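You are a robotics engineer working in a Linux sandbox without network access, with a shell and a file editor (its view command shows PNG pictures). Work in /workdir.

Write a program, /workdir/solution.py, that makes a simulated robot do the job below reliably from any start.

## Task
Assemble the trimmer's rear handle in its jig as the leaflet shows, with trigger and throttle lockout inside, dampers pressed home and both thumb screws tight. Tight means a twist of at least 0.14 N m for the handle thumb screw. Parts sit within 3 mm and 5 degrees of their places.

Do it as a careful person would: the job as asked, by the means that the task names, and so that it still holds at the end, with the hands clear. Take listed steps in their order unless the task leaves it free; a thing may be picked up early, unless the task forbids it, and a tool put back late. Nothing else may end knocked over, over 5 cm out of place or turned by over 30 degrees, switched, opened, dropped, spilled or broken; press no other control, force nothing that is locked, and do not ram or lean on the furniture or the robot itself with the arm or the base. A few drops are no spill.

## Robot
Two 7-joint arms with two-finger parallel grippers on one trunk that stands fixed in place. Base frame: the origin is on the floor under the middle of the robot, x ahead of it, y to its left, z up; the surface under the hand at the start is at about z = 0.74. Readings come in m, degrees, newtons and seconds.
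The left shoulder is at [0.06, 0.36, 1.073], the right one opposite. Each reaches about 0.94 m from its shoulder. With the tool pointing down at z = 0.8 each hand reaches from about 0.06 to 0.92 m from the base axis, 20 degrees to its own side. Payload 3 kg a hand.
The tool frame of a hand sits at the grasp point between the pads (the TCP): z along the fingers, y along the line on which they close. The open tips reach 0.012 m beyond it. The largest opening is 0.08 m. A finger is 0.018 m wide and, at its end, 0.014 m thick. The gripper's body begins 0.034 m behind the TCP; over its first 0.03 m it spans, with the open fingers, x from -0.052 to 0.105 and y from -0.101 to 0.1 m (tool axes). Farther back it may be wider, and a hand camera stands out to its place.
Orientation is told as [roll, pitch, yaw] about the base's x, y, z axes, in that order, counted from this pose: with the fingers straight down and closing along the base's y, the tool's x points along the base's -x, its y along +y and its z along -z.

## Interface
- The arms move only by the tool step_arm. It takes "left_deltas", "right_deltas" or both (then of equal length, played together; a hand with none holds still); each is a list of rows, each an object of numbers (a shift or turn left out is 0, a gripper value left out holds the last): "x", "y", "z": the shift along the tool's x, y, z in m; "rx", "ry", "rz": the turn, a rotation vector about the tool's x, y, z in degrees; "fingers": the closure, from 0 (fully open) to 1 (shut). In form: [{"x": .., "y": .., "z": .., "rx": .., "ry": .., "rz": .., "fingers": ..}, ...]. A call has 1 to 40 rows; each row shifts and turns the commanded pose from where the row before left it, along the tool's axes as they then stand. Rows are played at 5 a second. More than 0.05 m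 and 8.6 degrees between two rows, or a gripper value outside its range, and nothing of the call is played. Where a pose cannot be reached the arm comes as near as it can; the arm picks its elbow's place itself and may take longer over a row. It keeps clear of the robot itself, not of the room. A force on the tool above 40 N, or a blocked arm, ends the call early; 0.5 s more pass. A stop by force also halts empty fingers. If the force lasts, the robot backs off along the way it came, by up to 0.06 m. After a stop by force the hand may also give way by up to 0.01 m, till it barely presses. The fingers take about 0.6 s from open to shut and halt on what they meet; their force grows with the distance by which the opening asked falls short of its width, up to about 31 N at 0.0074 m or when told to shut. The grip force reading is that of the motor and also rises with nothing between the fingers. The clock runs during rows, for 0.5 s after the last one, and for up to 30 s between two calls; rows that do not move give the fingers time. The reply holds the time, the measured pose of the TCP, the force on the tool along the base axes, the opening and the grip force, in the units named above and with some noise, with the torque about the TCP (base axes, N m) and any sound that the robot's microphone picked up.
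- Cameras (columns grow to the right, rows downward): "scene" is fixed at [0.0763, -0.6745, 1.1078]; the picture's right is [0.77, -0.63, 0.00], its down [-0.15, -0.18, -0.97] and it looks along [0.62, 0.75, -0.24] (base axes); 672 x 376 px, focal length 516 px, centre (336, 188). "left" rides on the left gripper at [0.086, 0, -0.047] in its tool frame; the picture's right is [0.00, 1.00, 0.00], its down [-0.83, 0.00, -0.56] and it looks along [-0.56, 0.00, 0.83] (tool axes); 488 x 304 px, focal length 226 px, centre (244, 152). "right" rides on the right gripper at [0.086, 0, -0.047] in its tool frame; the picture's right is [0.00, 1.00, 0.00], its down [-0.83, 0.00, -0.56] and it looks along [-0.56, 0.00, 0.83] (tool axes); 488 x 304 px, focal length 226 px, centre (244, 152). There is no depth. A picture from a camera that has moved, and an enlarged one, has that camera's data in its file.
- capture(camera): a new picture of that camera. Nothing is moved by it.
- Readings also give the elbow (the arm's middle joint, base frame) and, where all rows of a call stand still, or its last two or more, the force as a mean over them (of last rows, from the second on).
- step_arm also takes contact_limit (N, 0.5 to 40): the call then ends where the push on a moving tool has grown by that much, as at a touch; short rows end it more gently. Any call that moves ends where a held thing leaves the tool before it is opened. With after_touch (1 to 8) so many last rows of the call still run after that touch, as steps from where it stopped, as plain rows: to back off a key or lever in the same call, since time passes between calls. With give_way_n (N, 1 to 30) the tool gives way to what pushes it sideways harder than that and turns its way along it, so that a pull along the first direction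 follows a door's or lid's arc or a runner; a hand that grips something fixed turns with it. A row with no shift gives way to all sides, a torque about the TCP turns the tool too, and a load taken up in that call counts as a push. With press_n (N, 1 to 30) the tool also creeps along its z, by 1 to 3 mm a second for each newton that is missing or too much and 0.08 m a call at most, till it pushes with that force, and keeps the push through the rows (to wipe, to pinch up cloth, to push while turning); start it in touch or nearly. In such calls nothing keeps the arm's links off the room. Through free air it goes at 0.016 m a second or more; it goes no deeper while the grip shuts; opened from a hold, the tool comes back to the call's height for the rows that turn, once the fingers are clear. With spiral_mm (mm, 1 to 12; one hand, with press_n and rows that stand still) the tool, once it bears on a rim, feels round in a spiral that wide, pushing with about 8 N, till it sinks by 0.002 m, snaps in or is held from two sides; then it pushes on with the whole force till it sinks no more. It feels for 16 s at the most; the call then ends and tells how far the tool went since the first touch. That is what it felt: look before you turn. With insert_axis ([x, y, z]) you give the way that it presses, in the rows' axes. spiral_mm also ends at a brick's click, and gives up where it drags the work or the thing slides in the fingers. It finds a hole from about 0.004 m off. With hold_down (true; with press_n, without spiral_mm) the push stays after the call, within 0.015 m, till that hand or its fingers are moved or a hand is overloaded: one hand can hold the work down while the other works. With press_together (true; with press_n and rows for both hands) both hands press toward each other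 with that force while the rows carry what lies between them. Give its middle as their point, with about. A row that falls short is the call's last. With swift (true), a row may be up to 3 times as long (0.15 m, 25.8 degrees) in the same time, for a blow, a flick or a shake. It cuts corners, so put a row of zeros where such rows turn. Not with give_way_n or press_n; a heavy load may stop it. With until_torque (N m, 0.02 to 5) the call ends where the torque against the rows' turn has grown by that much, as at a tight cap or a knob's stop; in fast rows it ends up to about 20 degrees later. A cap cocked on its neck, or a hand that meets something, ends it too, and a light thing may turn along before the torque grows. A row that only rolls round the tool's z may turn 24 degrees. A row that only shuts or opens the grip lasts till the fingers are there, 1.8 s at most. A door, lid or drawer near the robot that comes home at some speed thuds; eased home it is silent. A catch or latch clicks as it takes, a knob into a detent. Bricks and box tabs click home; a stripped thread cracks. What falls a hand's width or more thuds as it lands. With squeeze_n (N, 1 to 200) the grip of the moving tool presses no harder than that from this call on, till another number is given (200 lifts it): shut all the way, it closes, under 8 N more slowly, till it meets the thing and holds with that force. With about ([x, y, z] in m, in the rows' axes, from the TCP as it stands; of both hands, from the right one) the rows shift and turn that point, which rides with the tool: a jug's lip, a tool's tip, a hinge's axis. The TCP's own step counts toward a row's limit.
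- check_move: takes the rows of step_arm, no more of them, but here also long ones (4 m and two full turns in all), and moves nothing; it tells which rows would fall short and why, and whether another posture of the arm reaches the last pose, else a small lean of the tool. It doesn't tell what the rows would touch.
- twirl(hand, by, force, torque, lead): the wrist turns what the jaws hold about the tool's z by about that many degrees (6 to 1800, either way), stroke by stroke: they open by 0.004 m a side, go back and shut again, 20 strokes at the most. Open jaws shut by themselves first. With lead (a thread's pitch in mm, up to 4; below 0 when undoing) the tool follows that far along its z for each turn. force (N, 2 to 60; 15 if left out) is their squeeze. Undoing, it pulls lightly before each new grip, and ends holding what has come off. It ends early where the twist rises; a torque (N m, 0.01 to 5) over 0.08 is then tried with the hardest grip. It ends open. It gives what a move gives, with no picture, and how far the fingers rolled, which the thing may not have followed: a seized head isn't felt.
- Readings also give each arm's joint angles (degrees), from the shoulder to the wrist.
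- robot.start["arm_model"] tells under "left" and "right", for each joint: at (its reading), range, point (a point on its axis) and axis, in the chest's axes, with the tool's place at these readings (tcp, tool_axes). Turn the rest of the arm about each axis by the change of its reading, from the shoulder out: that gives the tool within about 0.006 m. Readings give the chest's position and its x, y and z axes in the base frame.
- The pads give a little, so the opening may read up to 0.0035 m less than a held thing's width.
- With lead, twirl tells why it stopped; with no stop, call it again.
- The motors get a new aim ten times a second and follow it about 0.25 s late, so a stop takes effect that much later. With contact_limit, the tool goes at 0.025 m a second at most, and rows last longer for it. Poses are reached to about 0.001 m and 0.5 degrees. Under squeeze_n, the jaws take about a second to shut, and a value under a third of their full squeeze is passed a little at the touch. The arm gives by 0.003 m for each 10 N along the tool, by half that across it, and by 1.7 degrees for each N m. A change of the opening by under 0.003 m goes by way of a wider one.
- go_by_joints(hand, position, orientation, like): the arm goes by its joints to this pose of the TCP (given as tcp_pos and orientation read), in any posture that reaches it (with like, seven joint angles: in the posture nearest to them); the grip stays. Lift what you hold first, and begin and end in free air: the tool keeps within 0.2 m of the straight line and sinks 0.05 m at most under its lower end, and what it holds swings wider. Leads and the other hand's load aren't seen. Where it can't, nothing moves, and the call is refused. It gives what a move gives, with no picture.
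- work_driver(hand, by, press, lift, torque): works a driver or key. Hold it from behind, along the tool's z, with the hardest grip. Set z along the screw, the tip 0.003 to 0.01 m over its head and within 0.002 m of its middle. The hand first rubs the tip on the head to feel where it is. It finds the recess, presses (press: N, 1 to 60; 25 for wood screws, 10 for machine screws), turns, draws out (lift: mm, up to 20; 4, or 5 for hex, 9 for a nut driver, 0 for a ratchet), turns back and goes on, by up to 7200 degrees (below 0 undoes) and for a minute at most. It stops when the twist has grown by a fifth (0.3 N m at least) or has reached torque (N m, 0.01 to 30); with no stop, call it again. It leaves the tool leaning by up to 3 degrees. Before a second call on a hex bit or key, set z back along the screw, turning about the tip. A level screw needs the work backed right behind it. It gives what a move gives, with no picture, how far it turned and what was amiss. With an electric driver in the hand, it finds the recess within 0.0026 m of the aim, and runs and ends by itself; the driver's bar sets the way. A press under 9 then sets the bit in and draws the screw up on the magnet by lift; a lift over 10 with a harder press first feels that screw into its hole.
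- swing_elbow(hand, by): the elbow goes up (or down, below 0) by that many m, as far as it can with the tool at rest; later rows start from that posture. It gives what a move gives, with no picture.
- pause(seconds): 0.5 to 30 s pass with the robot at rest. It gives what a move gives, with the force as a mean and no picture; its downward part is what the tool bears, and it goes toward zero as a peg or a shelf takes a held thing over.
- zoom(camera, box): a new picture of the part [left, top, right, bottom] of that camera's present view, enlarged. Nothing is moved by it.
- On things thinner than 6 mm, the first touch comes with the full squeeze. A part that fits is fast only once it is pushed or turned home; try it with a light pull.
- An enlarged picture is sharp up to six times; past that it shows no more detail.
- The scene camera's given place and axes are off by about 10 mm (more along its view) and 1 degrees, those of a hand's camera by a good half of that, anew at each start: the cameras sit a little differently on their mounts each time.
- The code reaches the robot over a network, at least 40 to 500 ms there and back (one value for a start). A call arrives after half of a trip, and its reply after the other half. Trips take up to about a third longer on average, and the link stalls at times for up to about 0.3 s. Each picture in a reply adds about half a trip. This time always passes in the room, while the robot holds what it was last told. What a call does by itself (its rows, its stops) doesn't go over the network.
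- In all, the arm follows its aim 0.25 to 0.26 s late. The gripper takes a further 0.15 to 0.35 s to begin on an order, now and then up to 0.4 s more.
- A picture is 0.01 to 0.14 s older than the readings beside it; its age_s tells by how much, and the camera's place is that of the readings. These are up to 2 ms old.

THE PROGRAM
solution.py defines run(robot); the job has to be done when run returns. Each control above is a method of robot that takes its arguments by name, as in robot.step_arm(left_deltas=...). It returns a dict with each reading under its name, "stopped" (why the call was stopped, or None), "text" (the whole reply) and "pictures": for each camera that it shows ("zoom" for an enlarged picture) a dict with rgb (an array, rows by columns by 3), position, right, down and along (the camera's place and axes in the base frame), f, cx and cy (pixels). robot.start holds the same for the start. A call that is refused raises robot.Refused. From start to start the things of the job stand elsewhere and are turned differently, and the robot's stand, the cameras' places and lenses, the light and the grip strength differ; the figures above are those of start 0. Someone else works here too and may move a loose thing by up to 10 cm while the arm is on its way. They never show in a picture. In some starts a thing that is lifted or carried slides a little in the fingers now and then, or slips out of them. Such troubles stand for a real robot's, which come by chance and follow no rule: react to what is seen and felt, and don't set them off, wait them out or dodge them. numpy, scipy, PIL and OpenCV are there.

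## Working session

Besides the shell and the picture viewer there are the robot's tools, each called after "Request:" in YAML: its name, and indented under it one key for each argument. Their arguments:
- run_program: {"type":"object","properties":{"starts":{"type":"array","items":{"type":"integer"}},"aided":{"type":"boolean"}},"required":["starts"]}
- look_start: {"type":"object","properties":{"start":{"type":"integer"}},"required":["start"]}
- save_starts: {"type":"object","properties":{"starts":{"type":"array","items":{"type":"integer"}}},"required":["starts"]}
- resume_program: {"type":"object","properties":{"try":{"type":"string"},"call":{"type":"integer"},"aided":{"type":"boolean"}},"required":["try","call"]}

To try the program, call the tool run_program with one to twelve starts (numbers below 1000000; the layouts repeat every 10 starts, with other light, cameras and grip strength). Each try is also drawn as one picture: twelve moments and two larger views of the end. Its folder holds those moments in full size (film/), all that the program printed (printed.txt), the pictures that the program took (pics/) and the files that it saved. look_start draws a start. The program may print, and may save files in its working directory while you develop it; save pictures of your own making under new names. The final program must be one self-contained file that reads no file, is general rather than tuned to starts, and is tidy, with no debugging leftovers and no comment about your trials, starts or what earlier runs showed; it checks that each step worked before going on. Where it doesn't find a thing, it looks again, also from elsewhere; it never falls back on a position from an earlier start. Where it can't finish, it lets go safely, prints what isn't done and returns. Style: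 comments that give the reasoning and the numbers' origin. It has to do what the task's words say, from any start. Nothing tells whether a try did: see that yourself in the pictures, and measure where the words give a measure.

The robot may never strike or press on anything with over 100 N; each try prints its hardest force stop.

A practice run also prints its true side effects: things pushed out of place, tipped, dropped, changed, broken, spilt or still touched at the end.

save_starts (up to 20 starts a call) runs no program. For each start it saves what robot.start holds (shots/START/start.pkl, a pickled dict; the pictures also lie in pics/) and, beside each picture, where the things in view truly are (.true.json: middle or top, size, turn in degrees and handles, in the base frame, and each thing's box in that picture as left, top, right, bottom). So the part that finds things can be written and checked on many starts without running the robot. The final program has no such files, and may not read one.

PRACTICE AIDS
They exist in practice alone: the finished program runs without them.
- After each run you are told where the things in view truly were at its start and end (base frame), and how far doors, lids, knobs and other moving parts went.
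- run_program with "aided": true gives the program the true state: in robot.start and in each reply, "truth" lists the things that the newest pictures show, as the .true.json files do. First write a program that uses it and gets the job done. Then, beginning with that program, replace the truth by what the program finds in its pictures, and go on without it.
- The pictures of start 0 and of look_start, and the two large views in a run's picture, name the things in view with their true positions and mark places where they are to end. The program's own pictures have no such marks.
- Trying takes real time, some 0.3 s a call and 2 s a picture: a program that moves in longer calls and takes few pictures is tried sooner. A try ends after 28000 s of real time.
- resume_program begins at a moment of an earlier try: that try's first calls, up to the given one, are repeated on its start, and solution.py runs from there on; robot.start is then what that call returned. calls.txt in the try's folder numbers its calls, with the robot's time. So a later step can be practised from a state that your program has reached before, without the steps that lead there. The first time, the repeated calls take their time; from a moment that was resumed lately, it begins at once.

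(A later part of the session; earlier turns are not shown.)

```bash
cd /workdir; cat src/e_plan.py
```

```text
# ---------------------------------------------------------------- planning

PLAYS = (4.0, 3.0, 2.0, 1.0)  # room between each open finger and the part: as much of it as there is space for


class Heights:
    """How high things stand over each square millimetre of the bench."""
    CORNER, SHAPE = np.array([400, -750]), (750, 1400)

    def __init__(self, grid=None):
        self.grid = np.zeros(self.SHAPE, np.float32) if grid is None else grid.copy()

    def stamp(self, solid, pose):
        corners = carry(pose, solid.vertices)
        cells = np.round(16 * (corners[:, :2] - self.CORNER)).astype(np.int32)[:, ::-1]
        layer = np.zeros_like(self.grid)
        upward = [solid.faces[k] for k in np.flatnonzero(solid.normals @ pose[2, :3] > 1e-6)]
        for face in sorted(upward, key=lambda face: corners[face, 2].max()):
            cv2.fillPoly(layer, [cells[face]], float(corners[face, 2].max()), shift=4)
        np.maximum(self.grid, layer, out=self.grid)
        return self

    def at(self, points):
        cells = np.round(points[..., :2] - self.CORNER).astype(int).clip(0, np.array(self.SHAPE) - 1)
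        return self.grid[cells[..., 0], cells[..., 1]]

    def in_sight(self, points, eye):
        """Which points the eye sees over everything."""
        way = (eye - points) / (eye[2] - points[:, 2:])
        along = points[:, None] + np.arange(1.5, 30)[:, None] * way[:, None]
        return (along[..., 2] > self.at(along)).all(1)

    def clears(self, tools, opening, margin=0.8):
        """For each tool pose, whether the hand stays over everything."""
        points = underside(opening, margin) @ tools[..., :3, :3].swapaxes(-1, -2) + tools[..., None, :3, 3]
        return (points[..., 2] - self.at(points) > 0.75).all(-1)

    def widest(self, tool, width):
        """The opening that leaves the most play round a part of that width."""
        return next((width + 2 * play for play in PLAYS if self.clears(tool, width + 2 * play)), width + 2 * PLAYS[-1])


def leaflet_from(foot):
    """The heights of a leaflet whose foot is at that x (one, or one for each y); it leans away by 28 degrees."""
    x = Heights.CORNER[0] + np.arange(Heights.SHAPE[0], dtype=np.float32)[:, None]
    return TABLE + np.maximum(1.88 * (x - foot * np.ones(Heights.SHAPE[1], np.float32)), 0)


@functools.cache
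def underside(opening, margin):
    """Points on the hand's lower faces, in the tool's frame, widened by the margin (measured in pictures)."""
    def patch(x0, x1, y0, y1, z, spacing):
        xs, ys = (np.linspace(a - margin, b + margin, int(abs(b - a) / spacing) + 2) for a, b in ((x0, x1), (y0, y1)))
        return np.array([(x, y, z) for x in xs for y in ys])

    inner = opening / 2
    finger = np.vstack([patch(-5.5 + margin, 5.5 - margin, inner, inner + 14, 12, 3),  # its corners are rounded
                        patch(-9, 9, inner, inner + 14, 9.5, 3), patch(-10, 10, inner, inner + 24, -12, 6)])
    return np.vstack([finger, finger * (1, -1, 1), patch(-22, 22, -101, 101, -31, 11), patch(-52, -22, -30, 30, -41, 10),
                      patch(80, 97, -13, 13, -48, 9), patch(110, 110, -13, 13, -66, 9)])


def grip_costs(tools, widths, heights, arms, least=PLAYS[-1]):
    """For each arm, the cost of each tool pose at a part of that width; infinite where it can't be."""
    lean = np.degrees(np.arccos(-tools[:, 2, 2].clip(-1, 1)))
    costs = np.array([np.where(arm.reaches(tools) & (lean < 62), (np.maximum(arm.stretch(tools) - 685, 0) / 14) ** 2
                               + (lean / 21) ** 2 + np.maximum(np.abs(arm.twist(tools)) - 125, 0) / 25, np.inf)
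                      for arm in arms])
    for width in np.unique(widths):
        some = np.flatnonzero((widths == width) & np.isfinite(costs).any(0))
        for play, margin, cost in ((4, 5, 1.5), (4, 0.8, 1.5), (2, 0.8, 3), (2 * least, 0, 4), (least, 0, np.inf)):
            some = some[~heights.clears(tools[some], width + 2 * play, margin)]
            costs[:, some] += cost
    return costs


class Grips:
    """Ways to take a part: tool poses in the part's frame, with widths, styles and costs. Grips of one
    style differ only in the side from which they come."""

    def __init__(self, entries):
        self.tools, self.widths, self.styles, self.costs = map(np.array, zip(*entries))

    def costs_at(self, pose, heights, arms, least=PLAYS[-1]):
        return grip_costs(pose @ self.tools, self.widths, heights, arms, least)


@functools.cache
def upright_grips(kind):
    """Grips from above. The tool may lean about the line on which the fingers close, which adds up to
    80 mm to its reach."""
    entries, stand = [], frame(700, 0, TABLE)
    own = Heights().stamp(kind.solid, stand)
    for style, (pitch, tips) in enumerate(itertools.product(range(-12, 49, 6), kind.tips)):
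        for (x, y, direction, width, cost), flip in itertools.product(kind.grips, (-90, 90)):
            tool = hand(0, 0, 0, direction + flip, pitch)
            lift = tips - carry(tool, underside(0, 0)[underside(0, 0)[:, 2] > 0])[:, 2].min()
            depth = kind.solid.height - lift - carry(tool, (0, 0, 12))[2]  # how much of the pads' length holds
            tool = frame(*((x, y) - carry(tool, (0, 0, 12 - min(depth, 16) / 2))[:2]), lift) @ tool
            if depth > 3.8 and own.clears(stand @ tool, width + 2 * PLAYS[2], 0):
                entries.append((tool, width, style, cost + 0.3 * (pitch < 0) + (6 / depth) ** 2))
    return Grips(entries)


def pinch_lines(kind, pose):
    """The lines across which a part that lies or leans can be pinched: (point, direction, width, cost)."""
    middle = kind.solid.middle[2]
    grips, level = kind.grips, math.degrees(math.atan2(pose[2, 1], pose[2, 0])) + 90  # the direction that lies level
    if kind.round:
        grips = all_round(grips[0][3]) if abs(pose[2, 2]) > 0.99 else [(0, 0, level, grips[0][3], 0)]
    lines = [((x, y, middle), frame(yaw=direction)[:3, 0], width, min(cost, 3)) for x, y, direction, width, cost in grips]
    if kind is not UPPER_SHELL:  # from its foot to its top
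        lines += [((x, y, middle), (0, 0, 1), 2 * (kind.solid.height - middle), 1) for x, y, *_ in grips[:1 + kind.flat]]
    if kind.flat and abs(pose[2, 2]) < 0.8:  # a lever on its edge: at its peak, and from end to end if that is square enough
        peak = kind.points[np.argmax(kind.points[:, :2] @ pose[2, :2]), :2]
        lines.append(((*peak - 1.5 * pose[2, :2], middle), (0, 0, 1), kind.solid.height, 0))
        across = frame(yaw=level)[:3, 0]
        ends = kind.points[np.argsort(kind.points @ across)[[0, -1]], :2]
        width = (ends[1] - ends[0]) @ across[:2]
        if 0.92 * math.dist(*ends) < width < 70:
            lines.append(((*ends.mean(0), middle), across, width, 2))
    return [(carry(pose, point), pose[:3, :3] @ direction, width, cost) for point, direction, width, cost in lines]


def toppled_grips(kind, pose):
    """Grips on a part that lies or leans, or that stands where no upright grip reaches it: tool poses, the
    part's poses in the tool's frame, widths, costs. The fingers always close level, and turn a part that
    is askew between them until it is square."""
    edges = kind.fallen.solid.vertices[kind.fallen.solid.edges[:, :2]]
    outline = np.unique(np.linspace(edges[:, 0], edges[:, 1], 9).reshape(-1, 3).round(), axis=0)
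    twists = range(-30, 31, 10) if abs(pose[2, 2]) > 0.99 and not kind.round else [0]
    entries = []
    for point, direction, width, cost in pinch_lines(kind, pose):
        askew, heading = math.degrees(math.asin(np.clip(direction[2], -1, 1))), math.degrees(math.atan2(*direction[1::-1]))
        if abs(askew) > 36:
            continue
        line = frame(*point, heading)
        squared = line @ frame(pitch=askew) @ inv(line) @ pose
        for side, pitch, depth, aside in itertools.product((-90, 90), range(-42, 61, 6), (-5, -2, 2, 5.5, 8.5, 11, 14, 18), (0, -4, 4)):
            tool = hand(0, 0, 0, side, pitch) @ frame(aside, 0, -depth)
            held = inv(line @ tool) @ squared
            x, y, z = carry(held, outline).T
            between = (np.abs(x) < 9.5) & (z < 12) & (np.abs(y) < width / 2 + 20)
            touched = y[between & (np.abs(x) < 7.5) & (z < 8.5 + 3 * kind.round) & (z > -12)]
            # Each pad must have 3.5 mm of it; nothing wider may lie between them, and nothing reach the palm.
            if (len(touched) and np.ptp(touched) > width - 2.4 and np.abs(y[between]).max() < width / 2 + 1.5
                    and (z > np.where(np.abs(x) < 24, -29, -39))[(x > -54) & (x < 100)].all()):
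                for twist in twists:
                    spread = 3 * round(abs(direction[2]) * 6) + 0.4 * abs(twist)  # it is so much wider while askew
                    entries.append((line @ frame(yaw=twist) @ tool, held, width + spread, cost + (askew / 12) ** 2
                                    + (twist / 10) ** 2 + (max(depth, 0) / 6) ** 2 + abs(aside) / 4))
    return [np.array(column) for column in zip(*entries)]


def righting(kind, picks, helds):
    """For each grip, how best to leave the part on the table: the cost, and the tool's pose over the
    origin. It falls upright by itself from a lean of 18 degrees, since even the spring only topples from
    27 on, and a flat part from 35. Short of that, less lean is still a step forward. A lever on its edge
    may instead be held by its faces and rolled about that edge; it is past its balance at a lean of 58."""
    rolls, pitches = np.array([(0, pitch) for pitch in range(-42, 61, 6)]
                              + [(side * roll, 0) for side in (-1, 1) for roll in range(36, 44, 2) if kind.flat]).T
    tools = np.array([nudge((0, 0, 0, roll, 0, 0)) @ hand(0, 0, 0, 0, pitch) for roll, pitch in zip(rolls, pitches)])
    ups = np.einsum("tj,gjk->gtk", tools[:, 2], helds)  # the vertical in the part's frame, and its origin's height
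    lean = np.degrees(np.arccos(ups[..., 2].clip(-1, 1)))
    low = (ups[..., :3] @ kind.points.T).min(2) + ups[..., 3]
    height = np.maximum(-low, 2 - (tools[:, 2, :3] @ underside(32, 0).T).min(1))
    costs = (height + low) + (pitches / 21) ** 2  # each millimetre that it would drop counts
    if kind.reversible:  # rather the same way up as it seems to have been
        lean, costs = np.minimum(lean, 180 - lean), costs + 4 * (lean > 90)
    if kind is SCREW:  # it is left lying
        lean = np.abs(lean - SCREW_LEAN)
    share = lean / (35 if kind.flat else 18)
    on_edge = (rolls != 0) & (np.abs(picks[:, 2, :1]) < 0.01) & (lean < 56)
    costs += np.where(on_edge, lean / 3, np.where((share < 1.4) & (rolls == 0), 4 * share ** 2, 30 + lean / 3 + np.abs(rolls)))
    return costs.min(1), [raised(tools[t], height[g, t]) for g, t in enumerate(costs.argmin(1))]


Transfer = collections.namedtuple("Transfer", "cost arm grip width goal held", defaults=[None])


def best_transfer(grips, arms, taking, goal, leaving, any_yaw=False):
    """The cheapest arm and grip, given their costs where the part is taken and where it is left."""
    last = np.tile(np.arange(len(grips.costs)), (len(arms), 1))
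    if any_yaw:  # the part may be left by any grip of the same style
        for style in np.unique(grips.styles):
            same = np.flatnonzero(grips.styles == style)
            last[:, same] = same[leaving[:, same].argmin(1)][:, None]
    total = taking + np.take_along_axis(leaving, last, 1) + grips.costs
    a, g = np.unravel_index(total.argmin(), total.shape)
    return Transfer(total[a, g], arms[a], grips.tools[g], grips.widths[g],
                    goal @ grips.tools[last[a, g]] @ inv(grips.tools[g]))
```

```bash
cd /workdir; cat src/g_job.py
```

```text
# ---------------------------------------------------------------- the job

HOVER = 60.0  # from this far over a grip the camera sees the part clear of the open fingers
TRIES = 20  # transfers for one step


class Hold:
    """A part in the fingers: its pose in the tool's frame, and a picture of it there."""

    def __init__(self, arm, part, width, pose, view, upright):
        self.arm, self.part, self.width, self.pose, self.view = arm, part, width, pose, view
        self.origin, self.upright = view.tool @ pose, upright

    def tool_for(self, goal):
        return goal @ inv(self.pose)

    def check(self):
        """Looks whether the part has slid in the fingers, and if so where to. Returns whether it has."""
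        kind, view = self.part.kind, View(self.arm, self.view.boxes)
        shift, same, best = slide(kind, self.view, view, self.pose)
        pose, share = refine(kind, [view], view.tool @ self.pose, 4, (2, 0.5, 2, 2, 6, 2), view.tool)
        note('  hold', shift, same, best, 'fit', as_six(inv(view.tool) @ pose @ inv(self.pose)), share, self.arm.opening)
        if same > 0.2 and (np.linalg.norm(shift) < 0.4 or best - same < 0.08):
            return False
        note('  SLID')
        if share < 0.25 or kind is SPRING:
            self.upright = False
            raise Trouble(f"the {kind.name} isn't seen as it was in the fingers")
        self.pose, self.view = inv(view.tool) @ pose, view
        return True


class Job:
    def __init__(self, robot):
        self.link = Link(robot)
        self.arms = [Arm(self.link, "right"), Arm(self.link, "left")]
        self.bench, self.hold = Bench(self.arms), None
        self.shaken = False  # whether something has fallen since the parts in the jig were last checked

    # -------- choosing how to move a part

    def habits(self, part, tools):
        """Further costs of tool poses at the part. A grip that has failed counts as bad, and of equal ones
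        that which a hand is already over comes first."""
        costs = np.array([np.abs(arm.twist(tools) - arm.twist(arm.pose)) / 400
                          + 0.6 * (np.linalg.norm(tools[:, :3] - raised(arm.pose, -HOVER)[:3], axis=(1, 2)) > 20)
                          for arm in self.arms])
        for failed in part.failed:
            costs += 6 * (np.linalg.norm((tools - part.pose @ failed)[:, :3] * (20, 20, 20, 1), axis=(1, 2)) < 10)
        return costs

    def plan(self, part, seat):
        """The part's next transfer, and whether it ends at the seat."""
        heights = self.bench.heights(part)
        # At the seat the fingers stay over the lower shell's wall.
        walled = Heights(heights.grid).stamp(LOWER_SHELL.solid, self.bench.jig)
        for planner in [self.plan_upright] * part.upright + [self.plan_toppled]:
            transfer, direct = planner(part, seat, heights, walled)
            if np.isfinite(transfer.cost):
                note('plan', part.kind.name, transfer.arm.side, 'direct' if direct else f'via {transfer.goal[:2, 3].round()} lean {lean_of(transfer.goal):.0f}', 'cost', transfer.cost, 'pitch', pitch_of(part.pose @ transfer.grip), pitch_of(transfer.goal @ (transfer.grip if transfer.held is None else inv(transfer.held))), 'yaw', yaw_of(transfer.grip), 'grip', transfer.grip[:3, 3], transfer.width)
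                return transfer, direct
        part.lost, part.refusals = True, part.refusals + 1  # it may have been misjudged
        raise (Trouble if part.refusals < 3 else Missing)(f"there is no way to take the {part.kind.name}")

    def plan_upright(self, part, seat, heights, walled):
        """Straight to the seat where one grip serves at both ends, else to a free spot from which one does."""
        kind, arms, grips = part.kind, self.arms, upright_grips(part.kind)
        taking = grips.costs_at(part.pose, heights, arms) + self.habits(part, part.pose @ grips.tools)
        seating = grips.costs_at(seat, walled, arms, 0.5)
        best, direct = best_transfer(grips, arms, taking, seat, seating, kind.any_yaw), True
        detour = 5.0 if kind is not SCREW else 15.0  # a screw stands badly on its tip
        if best.cost > detour + 3:
            for rest in self.bench.rests(part, heights)[::12 if kind.any_yaw else 1]:
                there = grips.costs_at(rest, heights, arms)
                away = best_transfer(grips, arms, taking, rest, there, kind.any_yaw)
                cost = detour + away.cost + best_transfer(grips, arms, there, seat, seating, kind.any_yaw).cost
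                if cost < best.cost - 0.2:
                    best, direct = away._replace(cost=cost), False
        return best, direct

    def plan_toppled(self, part, seat, heights, walled):
        """A part that lies or leans is taken with the tool tipped one way, and left on the bare table with
        it tipped the other way. A screw goes straight to its hole if it can."""
        kind, best = part.kind, Transfer(np.inf, *[None] * 4)
        grips = toppled_grips(kind, part.pose)
        if not grips:
            return best, False
        picks, helds, widths, costs = grips
        taking = grip_costs(picks, widths, heights, self.arms) + self.habits(part, picks) + costs

        def cheapest(costs, goals_for, room, least):
            found = best
            for arm, own in zip(self.arms, costs):
                for k in own.argsort()[:40]:
                    if own[k] < found.cost:
                        goals = goals_for(k)
                        total = own[k] + grip_costs(goals @ inv(helds[k]), np.full(len(goals), widths[k]), room, [arm], least)[0]
                        total += np.arange(len(goals)) / 100  # the better spots come first
                        if total.min() < found.cost - 0.2:
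                            found = Transfer(total.min(), arm, inv(part.pose) @ picks[k], widths[k], goals[total.argmin()], helds[k])
            return found

        if kind is SCREW:
            seats = np.array([seat @ frame(yaw=yaw) for yaw in range(0, 360, 15)])
            tilt = np.degrees(np.arccos(-helds[:, 2, 2].clip(-1, 1)))  # the tool's lean at the seat
            transfer = cheapest(taking + np.where(tilt < 50, tilt / 20, np.inf), lambda _: seats, walled, 1)
            if np.isfinite(transfer.cost):
                return transfer, True
        leaving, tools = righting(kind, picks, helds)
        spots = self.bench.rests(part, heights)

        def goals_for(k):
            tipped = tools[k] @ helds[k]
            return np.array(spots) @ frame(*kind.solid.middle[:2] - carry(tipped, kind.solid.middle)[:2]) @ tipped

        return cheapest(taking + leaving, goals_for, heights, PLAYS[0]) if spots else best, False

    # -------- taking a part

    @staticmethod
    def confirm(part, pose, fits):
        if not fits:
            part.lost, part.done = True, False
            raise Trouble(f"the {part.kind.name} isn't where it was")
        part.pose = pose

    def measure(self, part, views, reach, least):
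        """Fits an upright part's place and yaw to close views. The spring is seen better from above."""
        if part.kind is not SPRING:
            pose, share = refine(part.kind, views, part.pose, reach, (5, 5, 0.2, 0.01, 0.01, 0.01 if part.kind.round else 10),
                                 heights=self.bench.heights(part))
            note('  measured', part.kind.name, len(views), as_six(pose), 'change', pose[:3, 3] - part.pose[:3, 3], share)
            self.confirm(part, pose, share > least)

    def measure_spring(self, part):
        """Looks straight down the spring's bore, from two sides, to see which way its legs point."""
        arm = self.bench.arms_by_distance(part.middle)[0]
        views = self.bench.look_round(arm, carry(part.pose, (0, 0, SPRING_TOP)), 8, ((150, 34), (90, 34)))
        pose, plain = spring_from_above(views, part.pose)
        note('  spring', as_six(pose), plain)
        self.confirm(part, pose, plain > 0.3)

    def approach(self, part, seat):
        """Goes over the part and looks, until the plan holds for where the part really is. One that has
        toppled has only just been looked at from all sides."""
        if part.kind is SPRING and part.upright:
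            self.measure_spring(part)
        view = None
        for _ in range(6):
            transfer, direct = self.plan(part, seat)
            arm, over = transfer.arm, raised(part.pose @ transfer.grip, HOVER)
            shift, angle = arm.miss(over)
            if view and view.arm is arm and np.linalg.norm(shift) < 15 and angle < 15:
                return transfer, direct, view
            self.bench.use(arm)
            arm.travel(over, opening=80)
            if not part.upright:
                return transfer, direct, None
            view = arm.look(part.points, 12)
            self.measure(part, [view], 6, 0.35)
        raise Trouble(f"the {part.kind.name} can't be approached")

    def take(self, part, transfer, view):
        """Grips the part, and sees how it sits in the fingers."""
        arm, kind, upright = transfer.arm, part.kind, transfer.held is None
        pick = part.pose @ transfer.grip
        part.failed.append(transfer.grip)
        above = raised(pick, max(part.points[:, 2].max() + 19 - pick[2, 3], 5))
        arm.move(above, opening=self.bench.heights(part).widest(pick, transfer.width))
        arm.align(above, 1.0, (0, 0, 12), 4)
        part.lost = not upright  # if this fails, it may well have been nudged
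        if arm.lower(pick, 4) and arm.miss(pick)[0][2] < -1.5:
            raise Trouble(f"the fingers met something over the {kind.name}")
        if upright:
            self.measure(part, [view, arm.look(part.points)], 2, 0.1)
        arm.align(part.pose @ transfer.grip, 0.8, (0, 0, 12), 4)
        arm.set_opening(0)
        arm.play([{"z": 0.0}])
        note('  shut', arm.opening, arm.read('grasp_force'), arm.read('ft_force'))
        if not (-4.5 < arm.opening - transfer.width < 3 if upright else arm.opening > 5):
            part.lost = True
            raise Trouble(f"the fingers closed to {arm.opening:.0f} mm on the {kind.name}")
        view, held = arm.look(part.points), transfer.held
        if upright and kind is SPRING:  # the fingers have only centred it
            held = inv(view.tool) @ part.pose
            held[1, 3] = 0
        elif upright:
            pose, share = refine(kind, [view], part.pose, 3, (1, 2, 0.1, 0.5, 0.5, 0.01 if kind.round else 4), heights=self.bench.heights(part))
            note('  in hand', as_six(inv(transfer.grip @ inv(view.tool) @ pose)), share)
            held = inv(view.tool) @ pose
        arm.held_width, part.seat, part.done, part.lost = arm.opening, None, False, False
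        if upright:  # else the grip has only worked once the part stands
            part.failed = []
        self.hold = Hold(arm, part, transfer.width, held, view, upright)

    # -------- leaving a part

    def bring(self, goal, height):
        """Lifts the held part clear and carries it to that height over the goal."""
        hold = self.hold
        hold.arm.move(raised(hold.arm.pose, 24), step=6)
        hold.arm.travel(raised(hold.tool_for(goal), height + 15), carry(hold.pose, hold.part.kind.points))

    def release(self, arm, opening):
        """Takes the push off (the arm gives 0.3 mm for each newton), opens a little and rises."""
        push = arm.read("ft_force")[2]
        if push > 3:
            arm.play(arm.rows([raised(arm.pose, 0.3 * (push - 1))]))
        arm.held_width = self.hold = None
        arm.set_opening(max(opening, arm.opening + 3.4))  # a change under 3 mm would go by way of a wider one
        across = arm.pose[:3, 1]
        arm.move(frame(*20 * ((0, 0, 1) - across[2] * across)) @ arm.pose, step=10)  # along the pads, if they slant
        arm.move(raised(arm.pose, HOVER - 20), opening=80)

    def let_go(self, goal):
        arm, part = self.hold.arm, self.hold.part
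        part.pose, part.upright = goal, lean_of(goal) < 1
        self.release(arm, self.bench.heights(part).widest(arm.pose, self.hold.width))

    def set_down(self, rest):
        """Leaves the held part on the table, by touch. Unless it was taken upright, it is left from
        higher up, and it has yet to be seen how it then lies."""
        hold, arm = self.hold, self.hold.arm
        self.bring(rest, 15)
        if hold.upright:
            hold.check()
        goal, (over, under) = hold.tool_for(rest), (8, 6) if hold.upright else (20, 1.5)
        arm.move(raised(goal, over))
        arm.align(raised(goal, over), 1.5, tries=3)
        arm.lower(raised(goal, -under), 3)
        self.let_go(rest)
        hold.part.lost = not hold.upright

    def insert(self, seat):
        """Lowers the held part onto its pin or into its pocket, feeling for it if it doesn't go in."""
        hold, arm, kind = self.hold, self.hold.arm, self.hold.part.kind

        def gap():
            return -arm.miss(hold.tool_for(seat))[0][2]

        self.bring(seat, kind.entry + 3)
        hold.check()
        self.link.heard = ""
        for spiral in (3, 4, 6):
            for _ in range(3):
                over = raised(hold.tool_for(seat), kind.entry + 3)
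                arm.move(over)
                arm.align(over, 0.45, hold.pose[:3, 3], 8)
                if not hold.check():
                    break
            note('  aligned', carry(over, hold.pose[:3, 3]) - carry(arm.pose, hold.pose[:3, 3]), arm.miss(over)[1])
            arm.lower(raised(hold.tool_for(seat), -2), 5)
            if kind is DAMPER and 1.5 < gap() < kind.entry - 4:  # on its pin, and not yet over the catch
                arm.press(12)
            if gap() > 2:
                arm.press(12, spiral_mm=spiral)
            note('  gap', gap(), arm.miss(hold.tool_for(seat))[0])
            if gap() < 3 or "snap" in self.link.heard:
                self.let_go(seat)
                return
            arm.move(raised(arm.pose, kind.entry + 3 - gap()), step=6)
        raise Trouble(f"the {kind.name} doesn't go in")

    def sits(self, part, views):
        """Whether the part is seen in its seat, well within the 3 mm and 5 degrees allowed. Views from
        above tell place and yaw; one aslant also tells the height."""
        kind, seat = part.kind, self.bench.jig @ part.seat
        if kind is SPRING:
            self.measure_spring(part)
        else:
            spread = (3, 3, 3 if len(views) > 1 else 0.01, 0.01, 0.01, 0.01 if kind.round else 6)
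            pose, share = refine(kind, views, eased(part.pose, kind.solid.middle, 180), 4, spread,
                                 heights=self.bench.heights(part))
            note('  share', share)
            self.confirm(part, pose, share > 0.35)
        shift = part.middle - carry(seat, kind.solid.middle)
        angle = 0 if kind.any_yaw else wrap(yaw_of(part.pose) - yaw_of(seat))
        note('  sits', kind.name, shift, angle, 'time', self.link.reply['time_s'])
        return np.linalg.norm(shift[:2]) < 2.5 and shift[2] < 3.5 and abs(angle) < 3.5

    def grip_in_place(self, part):
        """The arm and the upright tool pose for the highest grip on a part in the jig."""
        grips = upright_grips(part.kind)
        costs = grips.costs_at(part.pose, self.bench.heights(part), self.arms, 0.5)
        costs[:, (np.abs(grips.tools[:, 2, 0]) > 0.01) | (grips.tools[:, 2, 3] < part.kind.tips[-1] + 11)] = np.inf
        a, g = np.unravel_index(costs.argmin(), costs.shape)
        self.bench.use(self.arms[a])
        return self.arms[a], part.pose @ grips.tools[g]

    def feel_top(self, part, force=4):
        """Presses on the part with the shut fingertips; returns how much lower than thought it is."""
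        arm, touch = self.grip_in_place(part)
        touch[2, 3] = part.points[:, 2].max() + 12
        return arm.feel(touch, force)

    def tighten(self, screw):
        """Turns the screw in until the twist has risen. 0.2 N m leaves room over the 0.14 asked for the
        wrist's noise. The thread takes six turns of 1 mm, so the knob must then be felt that much lower."""
        arm, pick = self.grip_in_place(screw)
        arm.travel(raised(pick, 20), opening=32)
        arm.align(raised(pick, 20), 0.5)
        arm.lower(pick, 4)
        for _ in range(6):
            reply = self.link.call("twirl", hand=arm.side, by=1800, force=15, torque=0.2, lead=1.0)
            note('  twirl', arm.miss(pick)[0], reply['stopped'], reply.get('fingers rolled'), reply.get('heard'), arm.opening)
            if reply["stopped"]:
                break
        self.release(arm, 32)
        if "torque asked" not in (reply["stopped"] or "") or not 3.5 < self.feel_top(screw) < 9:
            return False
        screw.pose = raised(screw.pose, -6)
        return True

    # -------- the steps

    def inspect(self, arm, views=(), first=None):
        """Looks down on the open jig, and takes up again the step of any part that has left its seat."""
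        above = self.bench.look_at_jig(arm)
        self.shaken = False
        for part in self.bench.known:
            if part.seat is not None:
                part.done = self.sits(part, [*views, above] if part is first else [above])

    def finish(self, arm, part, seat, views):
        """For a part at its seat: what is left of its step, and whether the step has worked."""
        part.seat = seat
        if part.kind is SCREW:
            return self.tighten(part)
        if part.kind is UPPER_SHELL:
            sits = self.sits(part, views + self.bench.look_round(arm, part.middle, part.kind.solid.radius, [(165, 34)]))
            if sits:  # it may have drawn the lower shell along
                self.bench.jig = frame(*part.pose[:2, 3], self.bench.jig[2, 3], yaw_of(part.pose))
            return sits
        self.inspect(arm, views, part)
        if part.done and part.kind is DAMPER and "snap" not in self.link.heard:
            part.pose, part.done = self.bench.jig @ seat, False
            return self.feel_top(part, 25) > -1 or "snap" in self.link.heard
        return part.done

    def attempt(self, kind, seat):
        """One transfer toward that step. A part that is astray comes before another of its kind."""
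        bench, place = self.bench, self.bench.jig @ seat
        part = min((part for part in bench.parts if part.kind is kind and not part.done), key=lambda part: (
            not part.lost, part.upright and part.pose[2, 3] < bench.table + 1, np.linalg.norm(part.middle - place[:3, 3])))
        arm = bench.arms_by_distance(place[:3, 3])[0]
        if part.lost:
            part.seat = None
            bench.search(part)
            for other, own in STEPS:  # it may have fallen right into a seat
                shift = carry(inv(bench.jig @ own), part.pose[:3, 3])
                if other is kind and part.upright and np.linalg.norm(shift) < 4:
                    self.link.heard = ""
                    part.done = self.finish(arm, part, own, bench.look_round(arm, part.middle, kind.solid.radius, [(140, 0)]))
                    return
        if kind is UPPER_SHELL and self.shaken and part.pose[2, 3] < bench.table + 1:
            self.inspect(arm)
            return
        transfer, direct, view = self.approach(part, place)
        self.take(part, transfer, view)
        if direct:
            self.insert(transfer.goal)
            part.done = self.finish(transfer.arm, part, seat, [transfer.arm.look(part.points)])
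        else:
            self.set_down(transfer.goal)

    def recover(self):
        """After trouble: puts what is still held back where it came from, and lifts the hands clear."""
        hold = self.hold
        if hold and hold.arm.held_width:
            self.set_down(hold.origin)
        elif hold:  # the arm stops some 50 mm beyond the place where a part slipped out
            pose = hold.arm.pose @ hold.pose
            back = hold.origin[:2, 3] - pose[:2, 3]
            hold.part.pose, hold.part.lost = frame(*back * 50 / max(50, np.linalg.norm(back))) @ pose, True
            self.hold, self.shaken = None, True
        for arm in self.arms:
            if arm.pose[2, 3] < CRUISE - 5:
                if arm.read("grasp_force") > 5:
                    arm.set_opening(arm.opening + 7)
                arm.move(raised(arm.pose, CRUISE - arm.pose[2, 3]), step=15)

    def open_steps(self):
        return [k for k, (_, seat) in enumerate(STEPS) if not any(part.done and part.seat is seat for part in self.bench.parts)]

    def assemble(self):
        """Works at the first step that is open, until none is."""
        tries = collections.Counter()
        while self.open_steps():
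            step = self.open_steps()[0] if self.bench.others is not None else "survey"
            if tries[step] == (4 if step == "survey" else TRIES):
                raise Missing(f"{tries[step]} tries have failed")
            tries[step] += 1
            try:
                self.recover()
                if step == "survey":
                    self.bench.survey(25 * (tries[step] - 1))
                else:
                    self.attempt(*STEPS[step])
            except Trouble as trouble:
                print(f"Trying again: {trouble}.")
                note('TROUBLE', trouble)

    def retire(self):
        """Leaves nothing in the fingers, and both hands clear of the work."""
        for action in [self.recover] * 2 + [self.lay_down] + [arm.park for arm in self.arms]:
            try:
                action()
            except Trouble as trouble:
                print(f"While clearing away: {trouble}.")

    def lay_down(self):
        """The last resort for a part that is still held: down until it touches, and let go there."""
        if self.hold:
            arm = self.hold.arm
            arm.lower(raised(arm.pose, TABLE - arm.pose[2, 3]), 3)
            self.release(arm, self.hold.width + 8)


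def run(robot):
    job = Job(robot)
    try:
        job.assemble()
        print("The handle is assembled and both thumb screws are tight.")
    except Missing as reason:
        print(f"Stopped: {reason}. Not done: {', '.join(STEPS[k][0].name for k in job.open_steps())}.")
    finally:
        job.retire()
```

```bash
cd /workdir; cat src/f_bench.py; ls -la --time-style=full-iso runs/027_start2*/printed.txt
```

```text
# ---------------------------------------------------------------- the bench and what lies on it

PLAIN, FAINT = 0.55, 0.4  # scores of a part that is seen for sure, and of the least that is worth a try


def wall_top(points):
    """Which silhouette points of the lower shell lie on its wall's top, away from gaps and shadows."""
    return (points[:, 2] > WALL - 0.1) & ~in_gap(points)


class Part:
    """A part, and where it was last seen or held."""

    def __init__(self, kind, pose, lost=False):
        self.kind, self.pose = kind, pose
        self.lost = lost  # it is no longer there
        self.upright = True  # it stands squarely on the table, the board or its seat
        self.seat, self.done = None, False  # its seat in the jig's frame once it is there; whether that is checked
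        self.failed, self.refusals = [], 0  # grips that haven't worked on it; how often none was found

    @property
    def points(self):
        return carry(self.pose, self.kind.points)

    @property
    def middle(self):
        return carry(self.pose, self.kind.solid.middle)

    def mask(self, view):
        return self.kind.solid.mask(view, inv(view.camera) @ self.pose)


class Bench:
    # Where each camera looks straight down, so that the views together cover all that the arms reach.
    SCAN = {"right": [(680, -420), (820, -280), (680, -120)], "left": [(680, 310), (820, 170), (680, 40)]}

    def __init__(self, arms):
        self.arms, self.jig, self.parts = arms, None, []
        self.footprints, self.strangeness = Heights(), []
        self.others = self.bare = None

    @property
    def table(self):
        return self.jig[2, 3] - BOARD

    @property
    def known(self):
        return [part for part in self.parts if not part.lost]

    def use(self, arm):
        for other in self.arms:
            if other is not arm:
                other.park()

    def arms_by_distance(self, point):
        return sorted(self.arms, key=lambda arm: np.linalg.norm(arm.shoulder - point))

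    def scan(self, shift=0, times=2):
        """Wide views straight down on the whole bench."""
        views = []
        for arm in reversed(self.arms):
            self.use(arm)
            own = []
            for x, y in self.SCAN[arm.side]:
                arm.travel(eye_on(np.array([x - abs(shift), y + shift, TABLE]), 180, 34, 330), opening=80)
                own.append(arm.look_wide(times))
            if arm.table_colour is None:
                # Bare table is most of what lies in front of the robot.
                spots = np.array([(x, y, TABLE) for x in range(600, 930, 5) for y in range(-450, 200, 5)])
                arm.table_colour = np.median(np.vstack([
                    sample(View.joined(view.tiles), view.project(spots))[view.contains(view.project(spots)), :2]
                    for view in own]), 0)
            views += own
        return views

    @staticmethod
    def find_jig(views):
        """The two shells have one outline; the lower one has the brass nuts."""
        rings = np.vstack([np.c_[circle(4.5, x, y), np.full(32, WALL)] for x, y in INSERTS])
        found = []
        for view in views:
            for score, pose in detect(LOWER_SHELL, view, TABLE + BOARD):
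                pose, _ = refine(LOWER_SHELL, [view], pose, 10, (8, 8, 1, 0.01, 0.01, 8))
                brass = np.nan_to_num(sample(view.likeness("brass"), view.project(carry(pose, rings)))).mean()
                note('jig?', score, brass, as_six(pose))
                if brass > 0.5:
                    found.append((score + brass, pose))
        if not found:
            raise Trouble("the lower shell isn't seen")
        return max(found, key=first)[1]

    def calibrate(self, arm, jig):
        """Looks at both ends of the lower shell from several sides, and fits the camera's mount and the
        jig's pose at once. The first arm to do so fixes the jig's pose."""
        self.use(arm)
        corners = carry(jig, LOWER_SHELL.solid.vertices)
        views = []
        for end, turn, pitch in ((1, 180, 34), (-1, 170, 10), (1, 130, 4), (-1, 70, 10), (1, 10, 4), (-1, -50, 16)):
            point = carry(jig, (-5 + 65 * end, -5, WALL))
            arm.travel(arm.viewpoint(point, turn, pitch, 190), opening=80)
            views.append(arm.look(corners[np.linalg.norm(corners - point, axis=1) < 110], 0))
        # Two more from opposite sides, with the shell as near as a held part will be.
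        for turn in (90, -90):
            pose = hand(*carry(jig, (0, -45, PIN_TOP + 20)), yaw_of(jig) + turn)
            if arm.reaches(pose):
                arm.travel(pose)
                views.append(arm.look(carry(jig, [(0, -45, WALL)]), 45))
        arm.offset = np.mean([view.offset for view in views], 0)

        def solve(jig, mount, reach, height):
            def in_cameras(x):
                return [inv(view.nominal @ mount @ nudge(x[:6])) @ jig @ frame(*x[6:]) for view in views]

            # The task gives the mount's error as some 6 mm and 0.6 degrees.
            x, share = fit(LOWER_SHELL, views, in_cameras, (6, 6, 8, 1, 1, 1, 10, 10, height, 3), reach, wall_top)
            note('calibrated', arm.side, as_six(mount @ nudge(x[:6])), as_six(jig @ frame(*x[6:])), share)
            if share < 0.3:
                raise Trouble("the lower shell doesn't fit its pictures")
            return jig @ frame(*x[6:]), mount @ nudge(x[:6])

        jig, mount = solve(jig, np.eye(4), 20, 3)
        if self.jig is None:
            self.jig, arm.mount = solve(self.touch_board(arm, jig), mount, 4, 0.05)
        else:
            _, arm.mount = solve(self.jig, mount, 4, 0.05)
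        arm.calibrated = True

    @staticmethod
    def touch_board(arm, jig):
        """Pictures from above hardly tell a higher board from a lower camera; a touch through the shell's
        window does. Returns the jig's pose at the height that was felt."""
        touch = min((hand(*carry(jig, (0, -12, 12)), yaw_of(jig) + turn) for turn in (90, -90)),
                    key=lambda pose: abs(arm.twist(pose)))
        sunk = arm.feel(touch)
        if abs(sunk) > 8:
            raise Trouble("the jig's board isn't felt where it is seen")
        return raised(jig, -sunk)

    def survey(self, shift):
        """Finds the jig, calibrates the cameras on it, and finds the parts."""
        views = self.scan(shift)
        jig = self.find_jig(views)
        for arm in self.arms_by_distance(jig[:3, 3]):
            if not arm.calibrated:
                self.calibrate(arm, jig if self.jig is None else self.jig)
        # Of two parts that look alike the larger or plainer one comes first, and can't be found twice.
        self.parts = []
        for kind in (UPPER_SHELL, LOCKOUT, TRIGGER, SWITCH, GUIDE, DAMPER, SCREW, SPRING):
            count = sum(kind is other for other, _ in STEPS)
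            found = self.candidates(kind, views)[:count]
            self.parts += [Part(kind, pose) for pose in found]
            self.parts += [Part(kind, self.jig, lost=True) for _ in range(count - len(found))]
        self.map_bench(views)

    def conceal(self, views):
        """Marks in the views the known things, each under the colour of what it might be taken for."""
        for view in views:
            to_camera = inv(view.camera)
            masks = {"dark grey": LOWER_SHELL.solid.mask(view, to_camera @ self.jig),
                     "yellow": NUTS.mask(view, to_camera @ self.jig), "parts": np.zeros(view.shape, np.uint8)}
            for part in self.known:
                masks[part.kind.colour] = masks.get(part.kind.colour, 0) | part.mask(view)
                if part.kind is UPPER_SHELL:
                    view.lid = LID.mask(view, to_camera @ part.pose) > 0
                elif part.seat is None or part.kind is SCREW:
                    masks["parts"] |= part.mask(view)
            view.explained = {colour: cv2.dilate(mask, np.ones((5, 5))) > 0 for colour, mask in masks.items()}
            view.explained["knob"] = view.explained["dark grey"] & ~view.lid | view.explained["parts"]
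        return views

    def search(self, part):
        """Finds a lost part: round where it last was, then all over the bench."""
        kind, last = part.kind, np.r_[part.middle[:2], self.table + 15]
        arm = self.arms_by_distance(last)[0]
        times = 4 if kind is SPRING else 2  # its turns show only when it is much enlarged

        def nearby():
            self.use(arm)
            for turn, pitch in ((180, 34), (70, 16)):
                arm.travel(arm.viewpoint(last, turn, pitch, 240), opening=80)
                yield arm.look_wide(times)

        tried = []
        for look in (nearby, lambda: self.scan(0, times), lambda: self.scan(50, times)):
            views = list(look())
            points = [carry(pose, kind.solid.middle) for pose in self.candidates(kind, views)[:2]]
            points += self.strays(kind, self.conceal(views), last) + [last]
            while points and not any(score > PLAIN for _, score, _ in tried):
                point = points.pop(0)
                if all(np.linalg.norm(point - other) > 4 + 0.2 * kind.solid.radius for other, _, _ in tried):
                    score, pose = self.locate(kind.fallen, point)
                    tried.append((point, score, pose))
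                    if score > FAINT:  # it may have been at the edge of the pictures
                        points.insert(0, carry(pose, kind.solid.middle))
            _, score, pose = max(tried, key=operator.itemgetter(1))
            if score > PLAIN:
                break
        if score < FAINT:
            raise Missing(f"the {kind.name} is nowhere to be seen")
        self.settle(part, pose)
        self.map_bench(views)

    def strays(self, kind, views, last):
        """The places where the views agree on a patch of the part's colour that nothing known explains,
        a little over the table or the jig. Those near its last place and on bare ground count most."""
        ground = np.mgrid[480:1000:2.5, -700:600:2.5].reshape(2, -1).T
        ground = np.c_[ground, Heights().stamp(JIG, self.jig).at(ground).clip(self.table, self.jig[2, 3])]
        ground = ground[(Heights(self.others).at(ground) < self.table + TALLEST + 1)
                        & (carry(inv(self.jig), ground)[:, 1] > -FRONT - 10)]
        rises = np.array([5, 9, 13, 18, 24, 31, 39, 48, 57])
        highest = np.where(np.linalg.norm(ground - self.jig[:3, 3], axis=1) < 160, 57, 31 if kind is SCREW else 24)
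        spots, seen = ground[:, None] + rises[:, None] * (0, 0, 1), []
        for view in views:
            scale = view.scale(view.on_level(view.centre, self.table))
            likeness = cv2.GaussianBlur(np.nan_to_num(view.likeness(kind.fallen.colour)), (0, 0), 0.35 * kind.solid.radius * scale)
            likeness[view.fingers()] = np.nan
            seen.append(np.vstack([sample(likeness, view.project(some), np.nan) for some in np.array_split(spots, 4)]))
        scores = (np.nansum(seen, 0) / np.maximum(np.isfinite(seen).sum(0), 2) + np.nan_to_num(np.fmin.reduce(seen))) / 2
        weights = (0.6 + 0.4 * Heights(self.bare).at(ground)) * (0.6 + 0.4 * np.exp(-np.linalg.norm(ground - last, axis=1) / 200))
        scores *= weights[:, None] * (1 - rises / 400) * (rises <= highest[:, None])
        points = []
        while scores.max() > 0.12 and len(points) < 4:
            points.append(spots[np.unravel_index(scores.argmax(), scores.shape)])
            note('  stray', points[-1], scores.max())
            scores[np.linalg.norm(ground[:, :2] - points[-1][:2], axis=1) < kind.solid.radius + 8] = 0
        return points

    def look_round(self, arm, point, radius, sides=((150, 34), (140, 0), (30, 0))):
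        """Close views of a place: straight down, and aslant from two sides."""
        self.use(arm)
        corners, views = point + radius * np.vstack([np.eye(3), -np.eye(3)]), []
        for turn, pitch in sides:
            arm.travel(arm.viewpoint(point, turn, pitch, 160 + radius / 2), opening=80)
            views.append(arm.look(corners))
        return views

    def locate(self, kind, point):
        """Looks closely for a lost part near the point; returns how well it is seen, and its pose."""
        heights = self.heights()
        views = self.conceal(self.look_round(self.arms_by_distance(point)[0], point, 1.3 * kind.solid.radius + 8))
        score, pose = recognise(kind, views, point, heights)
        if kind is SPRING and (score < PLAIN or lean_of(pose) < 15):  # if it stands, its turns hardly show
            level = heights.at(circle(COIL, *point[:2])).min()
            for _, guess in detect_spring(views[0], level):
                standing, plain = spring_from_above(views[:1], guess)
                if plain > 0.3 and np.linalg.norm(guess[:2, 3] - point[:2]) < 15:
                    score, pose = 1.0, standing
        note('  located', kind.name, score, *(() if pose is None else (carry(pose, kind.solid.middle), 'lean', lean_of(pose), 'yaw', yaw_of(pose))))
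        return score, pose

    def settle(self, part, pose):
        """Takes up the pose in which a lost part is seen."""
        kind = part.kind
        if kind.reversible:
            # The way up can't be seen. Most likely it has toppled once, about a line that has stayed as it was.
            pose = max(pose, kind.overturned(pose), key=lambda one: 3 * one[2, 2] + (
                one[:3, 2] @ part.pose[:3, 2] if kind.round else np.trace(one[:3, :3].T @ part.pose[:3, :3])))
        in_hole = min(np.linalg.norm(carry(inv(self.jig), pose[:3, 3]) - (x, y, WALL)) for x, y in INSERTS) < 6
        level = eased(pose, kind.solid.middle, 180)
        levels = {UPPER_SHELL: [-BOARD, WALL], SCREW: [WALL if in_hole else -BOARD]}.get(kind, [-BOARD, 0, FLOOR])
        drop = min((level[2, 3] - self.jig[2, 3] - z for z in levels), key=abs)
        part.upright = bool(lean_of(pose) < (2.5 if kind is UPPER_SHELL else 5 if kind.flat else 10) and abs(drop) < 2.5)
        part.pose, part.lost = raised(level, -drop) if part.upright else pose, False
        note('  settled', kind.name, part.upright, part.middle, lean_of(part.pose), drop)

    def candidates(self, kind, views):
        """Poses in which the views show a further part of this kind on the table, the likeliest first."""
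        found = []
        for view in views:
            explained = JIG.mask(view, inv(view.camera) @ self.jig)
            for part in self.known:
                explained |= part.mask(view)
            for score, pose in detect(kind, view, self.table):
                if explained[kind.solid.mask(view, inv(view.camera) @ pose) > 0].mean() < 0.4:
                    found.append((score, pose, view))
        found.sort(key=lambda item: -item[0])
        places = []
        while found:
            score, pose, view = found[0]
            middle, close = carry(pose, kind.solid.middle), 6 + 0.3 * kind.solid.radius
            near = [np.linalg.norm(carry(other, kind.solid.middle) - middle) < close for _, other, _ in found]
            found = [item for item, same in zip(found, near) if not same]
            if self.on_bare_table(kind, pose, view):
                if kind is not SPRING:
                    pose = refine(kind, [view], pose, 4, (3, 3, 0.01, 0.01, 0.01, 6))[0]
                places.append((score + 0.1 * min(sum(near) - 1, 2), pose))
        places.sort(key=lambda place: -place[0])
        note(kind.name, [(round(float(s), 2), *p[:2, 3].round().astype(int).tolist(), round(yaw_of(p))) for s, p in places[:4]])
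        return [pose for score, pose in places if score > (0.75 if kind is SPRING else 0.5)]

    @staticmethod
    def on_bare_table(kind, pose, view):
        """Whether there is table round the part, as there isn't round the leaflet's drawings."""
        size = view.scale(pose[:3, 3])
        distance = cv2.distanceTransform(1 - kind.solid.mask(view, inv(view.camera) @ pose), cv2.DIST_L2, 3)
        around = (distance > 5 * size) & (distance < 15 * size) & ~view.fingers()
        a, b, _ = view.colours()
        return around.any() and (np.hypot(a, b)[around] < 0.15).mean() > 0.3

    def map_bench(self, views):
        """Notes where the table is bare, and how high the things that aren't parts may stand."""
        cells = np.stack(np.meshgrid(*[np.arange(0, n, 2.0) for n in Heights.SHAPE], indexing="ij"), -1)
        spots = np.dstack([cells + Heights.CORNER + 0.5, np.full(cells.shape[:2], self.table + 3)])
        for view in views:
            a, b, light = view.colours()
            picture = np.where(view.fingers(), np.nan, np.maximum(np.hypot(a, b) / 0.13, -light / 0.9))
            self.strangeness.append(sample(picture.astype(np.float32), view.project(spots), np.nan))
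        strange = np.fmin.reduce(self.strangeness)  # table seen from one side is table
        self.footprints.stamp(JIG, self.jig)
        for part in self.known:
            self.footprints.stamp(part.kind.solid, part.pose)
        known = cv2.dilate(self.footprints.grid[::2, ::2], np.ones((9, 9))) > 0
        taken = cv2.morphologyEx(((strange > 1) & ~known).astype(np.uint8), cv2.MORPH_OPEN, np.ones((2, 2)))
        taken = cv2.morphologyEx(taken, cv2.MORPH_CLOSE, np.ones((9, 9))) > 0
        x = spots[..., 0]
        on_bench = carry(inv(self.jig), spots)[..., 1] > -FRONT
        bare = ~taken & (np.isfinite(strange) | known) & on_bench
        # Behind the last bare spot of each strip stands the leaflet.
        back = np.maximum(np.where(bare, x, 0).max(0), self.jig[0, 3] + 120)
        heights = np.zeros(x.shape)
        count, labels = cv2.connectedComponents((taken & on_bench & (x < back)).astype(np.uint8))
        for thing in (labels == label for label in range(1, count)):
            size = sorted(cv2.minAreaRect(2 * np.argwhere(thing).astype(np.float32))[1])
            heights[thing] = BLOCK[2] if np.allclose(size, BLOCK[:2], atol=14) else TALLEST
        heights, self.bare = (np.kron(grid, np.ones((2, 2))).astype(np.float32) for grid in (self.table + heights, bare))
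        self.others = np.maximum(heights, leaflet_from(back.repeat(2)), dtype=np.float32)
        for arm in self.arms:
            arm.room = Heights(self.others)

    def heights(self, without=None):
        heights = Heights(self.others).stamp(JIG, self.jig)
        for part in self.known:
            if part is not without:
                heights.stamp(part.kind.solid, part.pose)
                if part.kind is SPRING and part.seat is not None:  # it has play on its pin, and turns at a touch
                    heights.stamp(disc(8.5, 0, 0, SPRING_TOP), part.pose)
        return heights

    def rests(self, part, heights):
        """Upright poses at a few spots, well apart, with bare table all round for the part and the fingers."""
        solid = part.kind.solid
        free = ((self.bare > 0) & (heights.grid < self.table + 1)).astype(np.uint8)
        room = Heights(cv2.distanceTransform(free, cv2.DIST_L2, 5))
        spots = np.mgrid[560:860:10, -450:400:10].reshape(2, -1).T
        spots = spots[room.at(spots) > min(solid.radius + 25, 65)]
        # In easy reach, but back from the table's edge, and on the way from the part to the jig.
        order = (np.maximum(spots[:, 0] - 700, 3 * (700 - spots[:, 0])) + 0.3 * np.linalg.norm(spots - part.middle[:2], axis=1)
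                 + 0.5 * np.linalg.norm(spots - self.jig[:2, 3], axis=1)).argsort()
        chosen = []
        for spot in spots[order]:
            if all(np.linalg.norm(spot - other) > 55 for other in chosen):
                chosen.append(spot)
        poses = [frame(*spot, self.table, yaw_of(self.jig) + yaw) @ frame(*-solid.middle[:2])
                 for spot in chosen[:12] for yaw in range(0, 360, 30)]
        return [pose for pose in poses if room.at(carry(pose, solid.vertices)).min() >= 12]

    def look_at_jig(self, arm):
        """Looks down on the jig. The lower shell has a millimetre of play in it, so it is measured anew."""
        self.use(arm)
        arm.travel(arm.viewpoint(carry(self.jig, (0, 0, WALL)), 165, 34, 180), opening=80)
        view = arm.look(carry(self.jig, LOWER_SHELL.solid.vertices))
        pose, share = refine(LOWER_SHELL, [view], self.jig, 3, (2, 2, 0.01, 0.01, 0.01, 1), trusted=wall_top,
                             heights=self.heights())
        note('  shell', as_six(pose), share, 'change', as_six(inv(self.jig) @ pose))
        if share > 0.5:
            self.jig = pose
        return view
-rw-r--r-- 1 agent agent  387 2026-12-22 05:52:55.841788631 +0000 runs/027_start20/printed.txt
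-rw-r--r-- 1 agent agent  506 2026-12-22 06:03:05.953756811 +0000 runs/027_start21/printed.txt
-rw-r--r-- 1 agent agent  420 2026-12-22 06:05:19.689749836 +0000 runs/027_start22/printed.txt
-rw-r--r-- 1 agent agent  531 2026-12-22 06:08:50.057738865 +0000 runs/027_start23/printed.txt
-rw-r--r-- 1 agent agent  222 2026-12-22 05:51:10.925794103 +0000 runs/027_start24/printed.txt
-rw-r--r-- 1 agent agent   55 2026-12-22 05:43:19.077818712 +0000 runs/027_start25/printed.txt
-rw-r--r-- 1 agent agent  387 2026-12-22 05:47:28.557805700 +0000 runs/027_start26/printed.txt
-rw-r--r-- 1 agent agent  450 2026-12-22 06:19:14.665706289 +0000 runs/027_start27/printed.txt
-rw-r--r-- 1 agent agent 1076 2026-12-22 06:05:48.865748315 +0000 runs/027_start28/printed.txt
-rw-r--r-- 1 agent agent  651 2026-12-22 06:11:23.437730865 +0000 runs/027_start29/printed.txt
```

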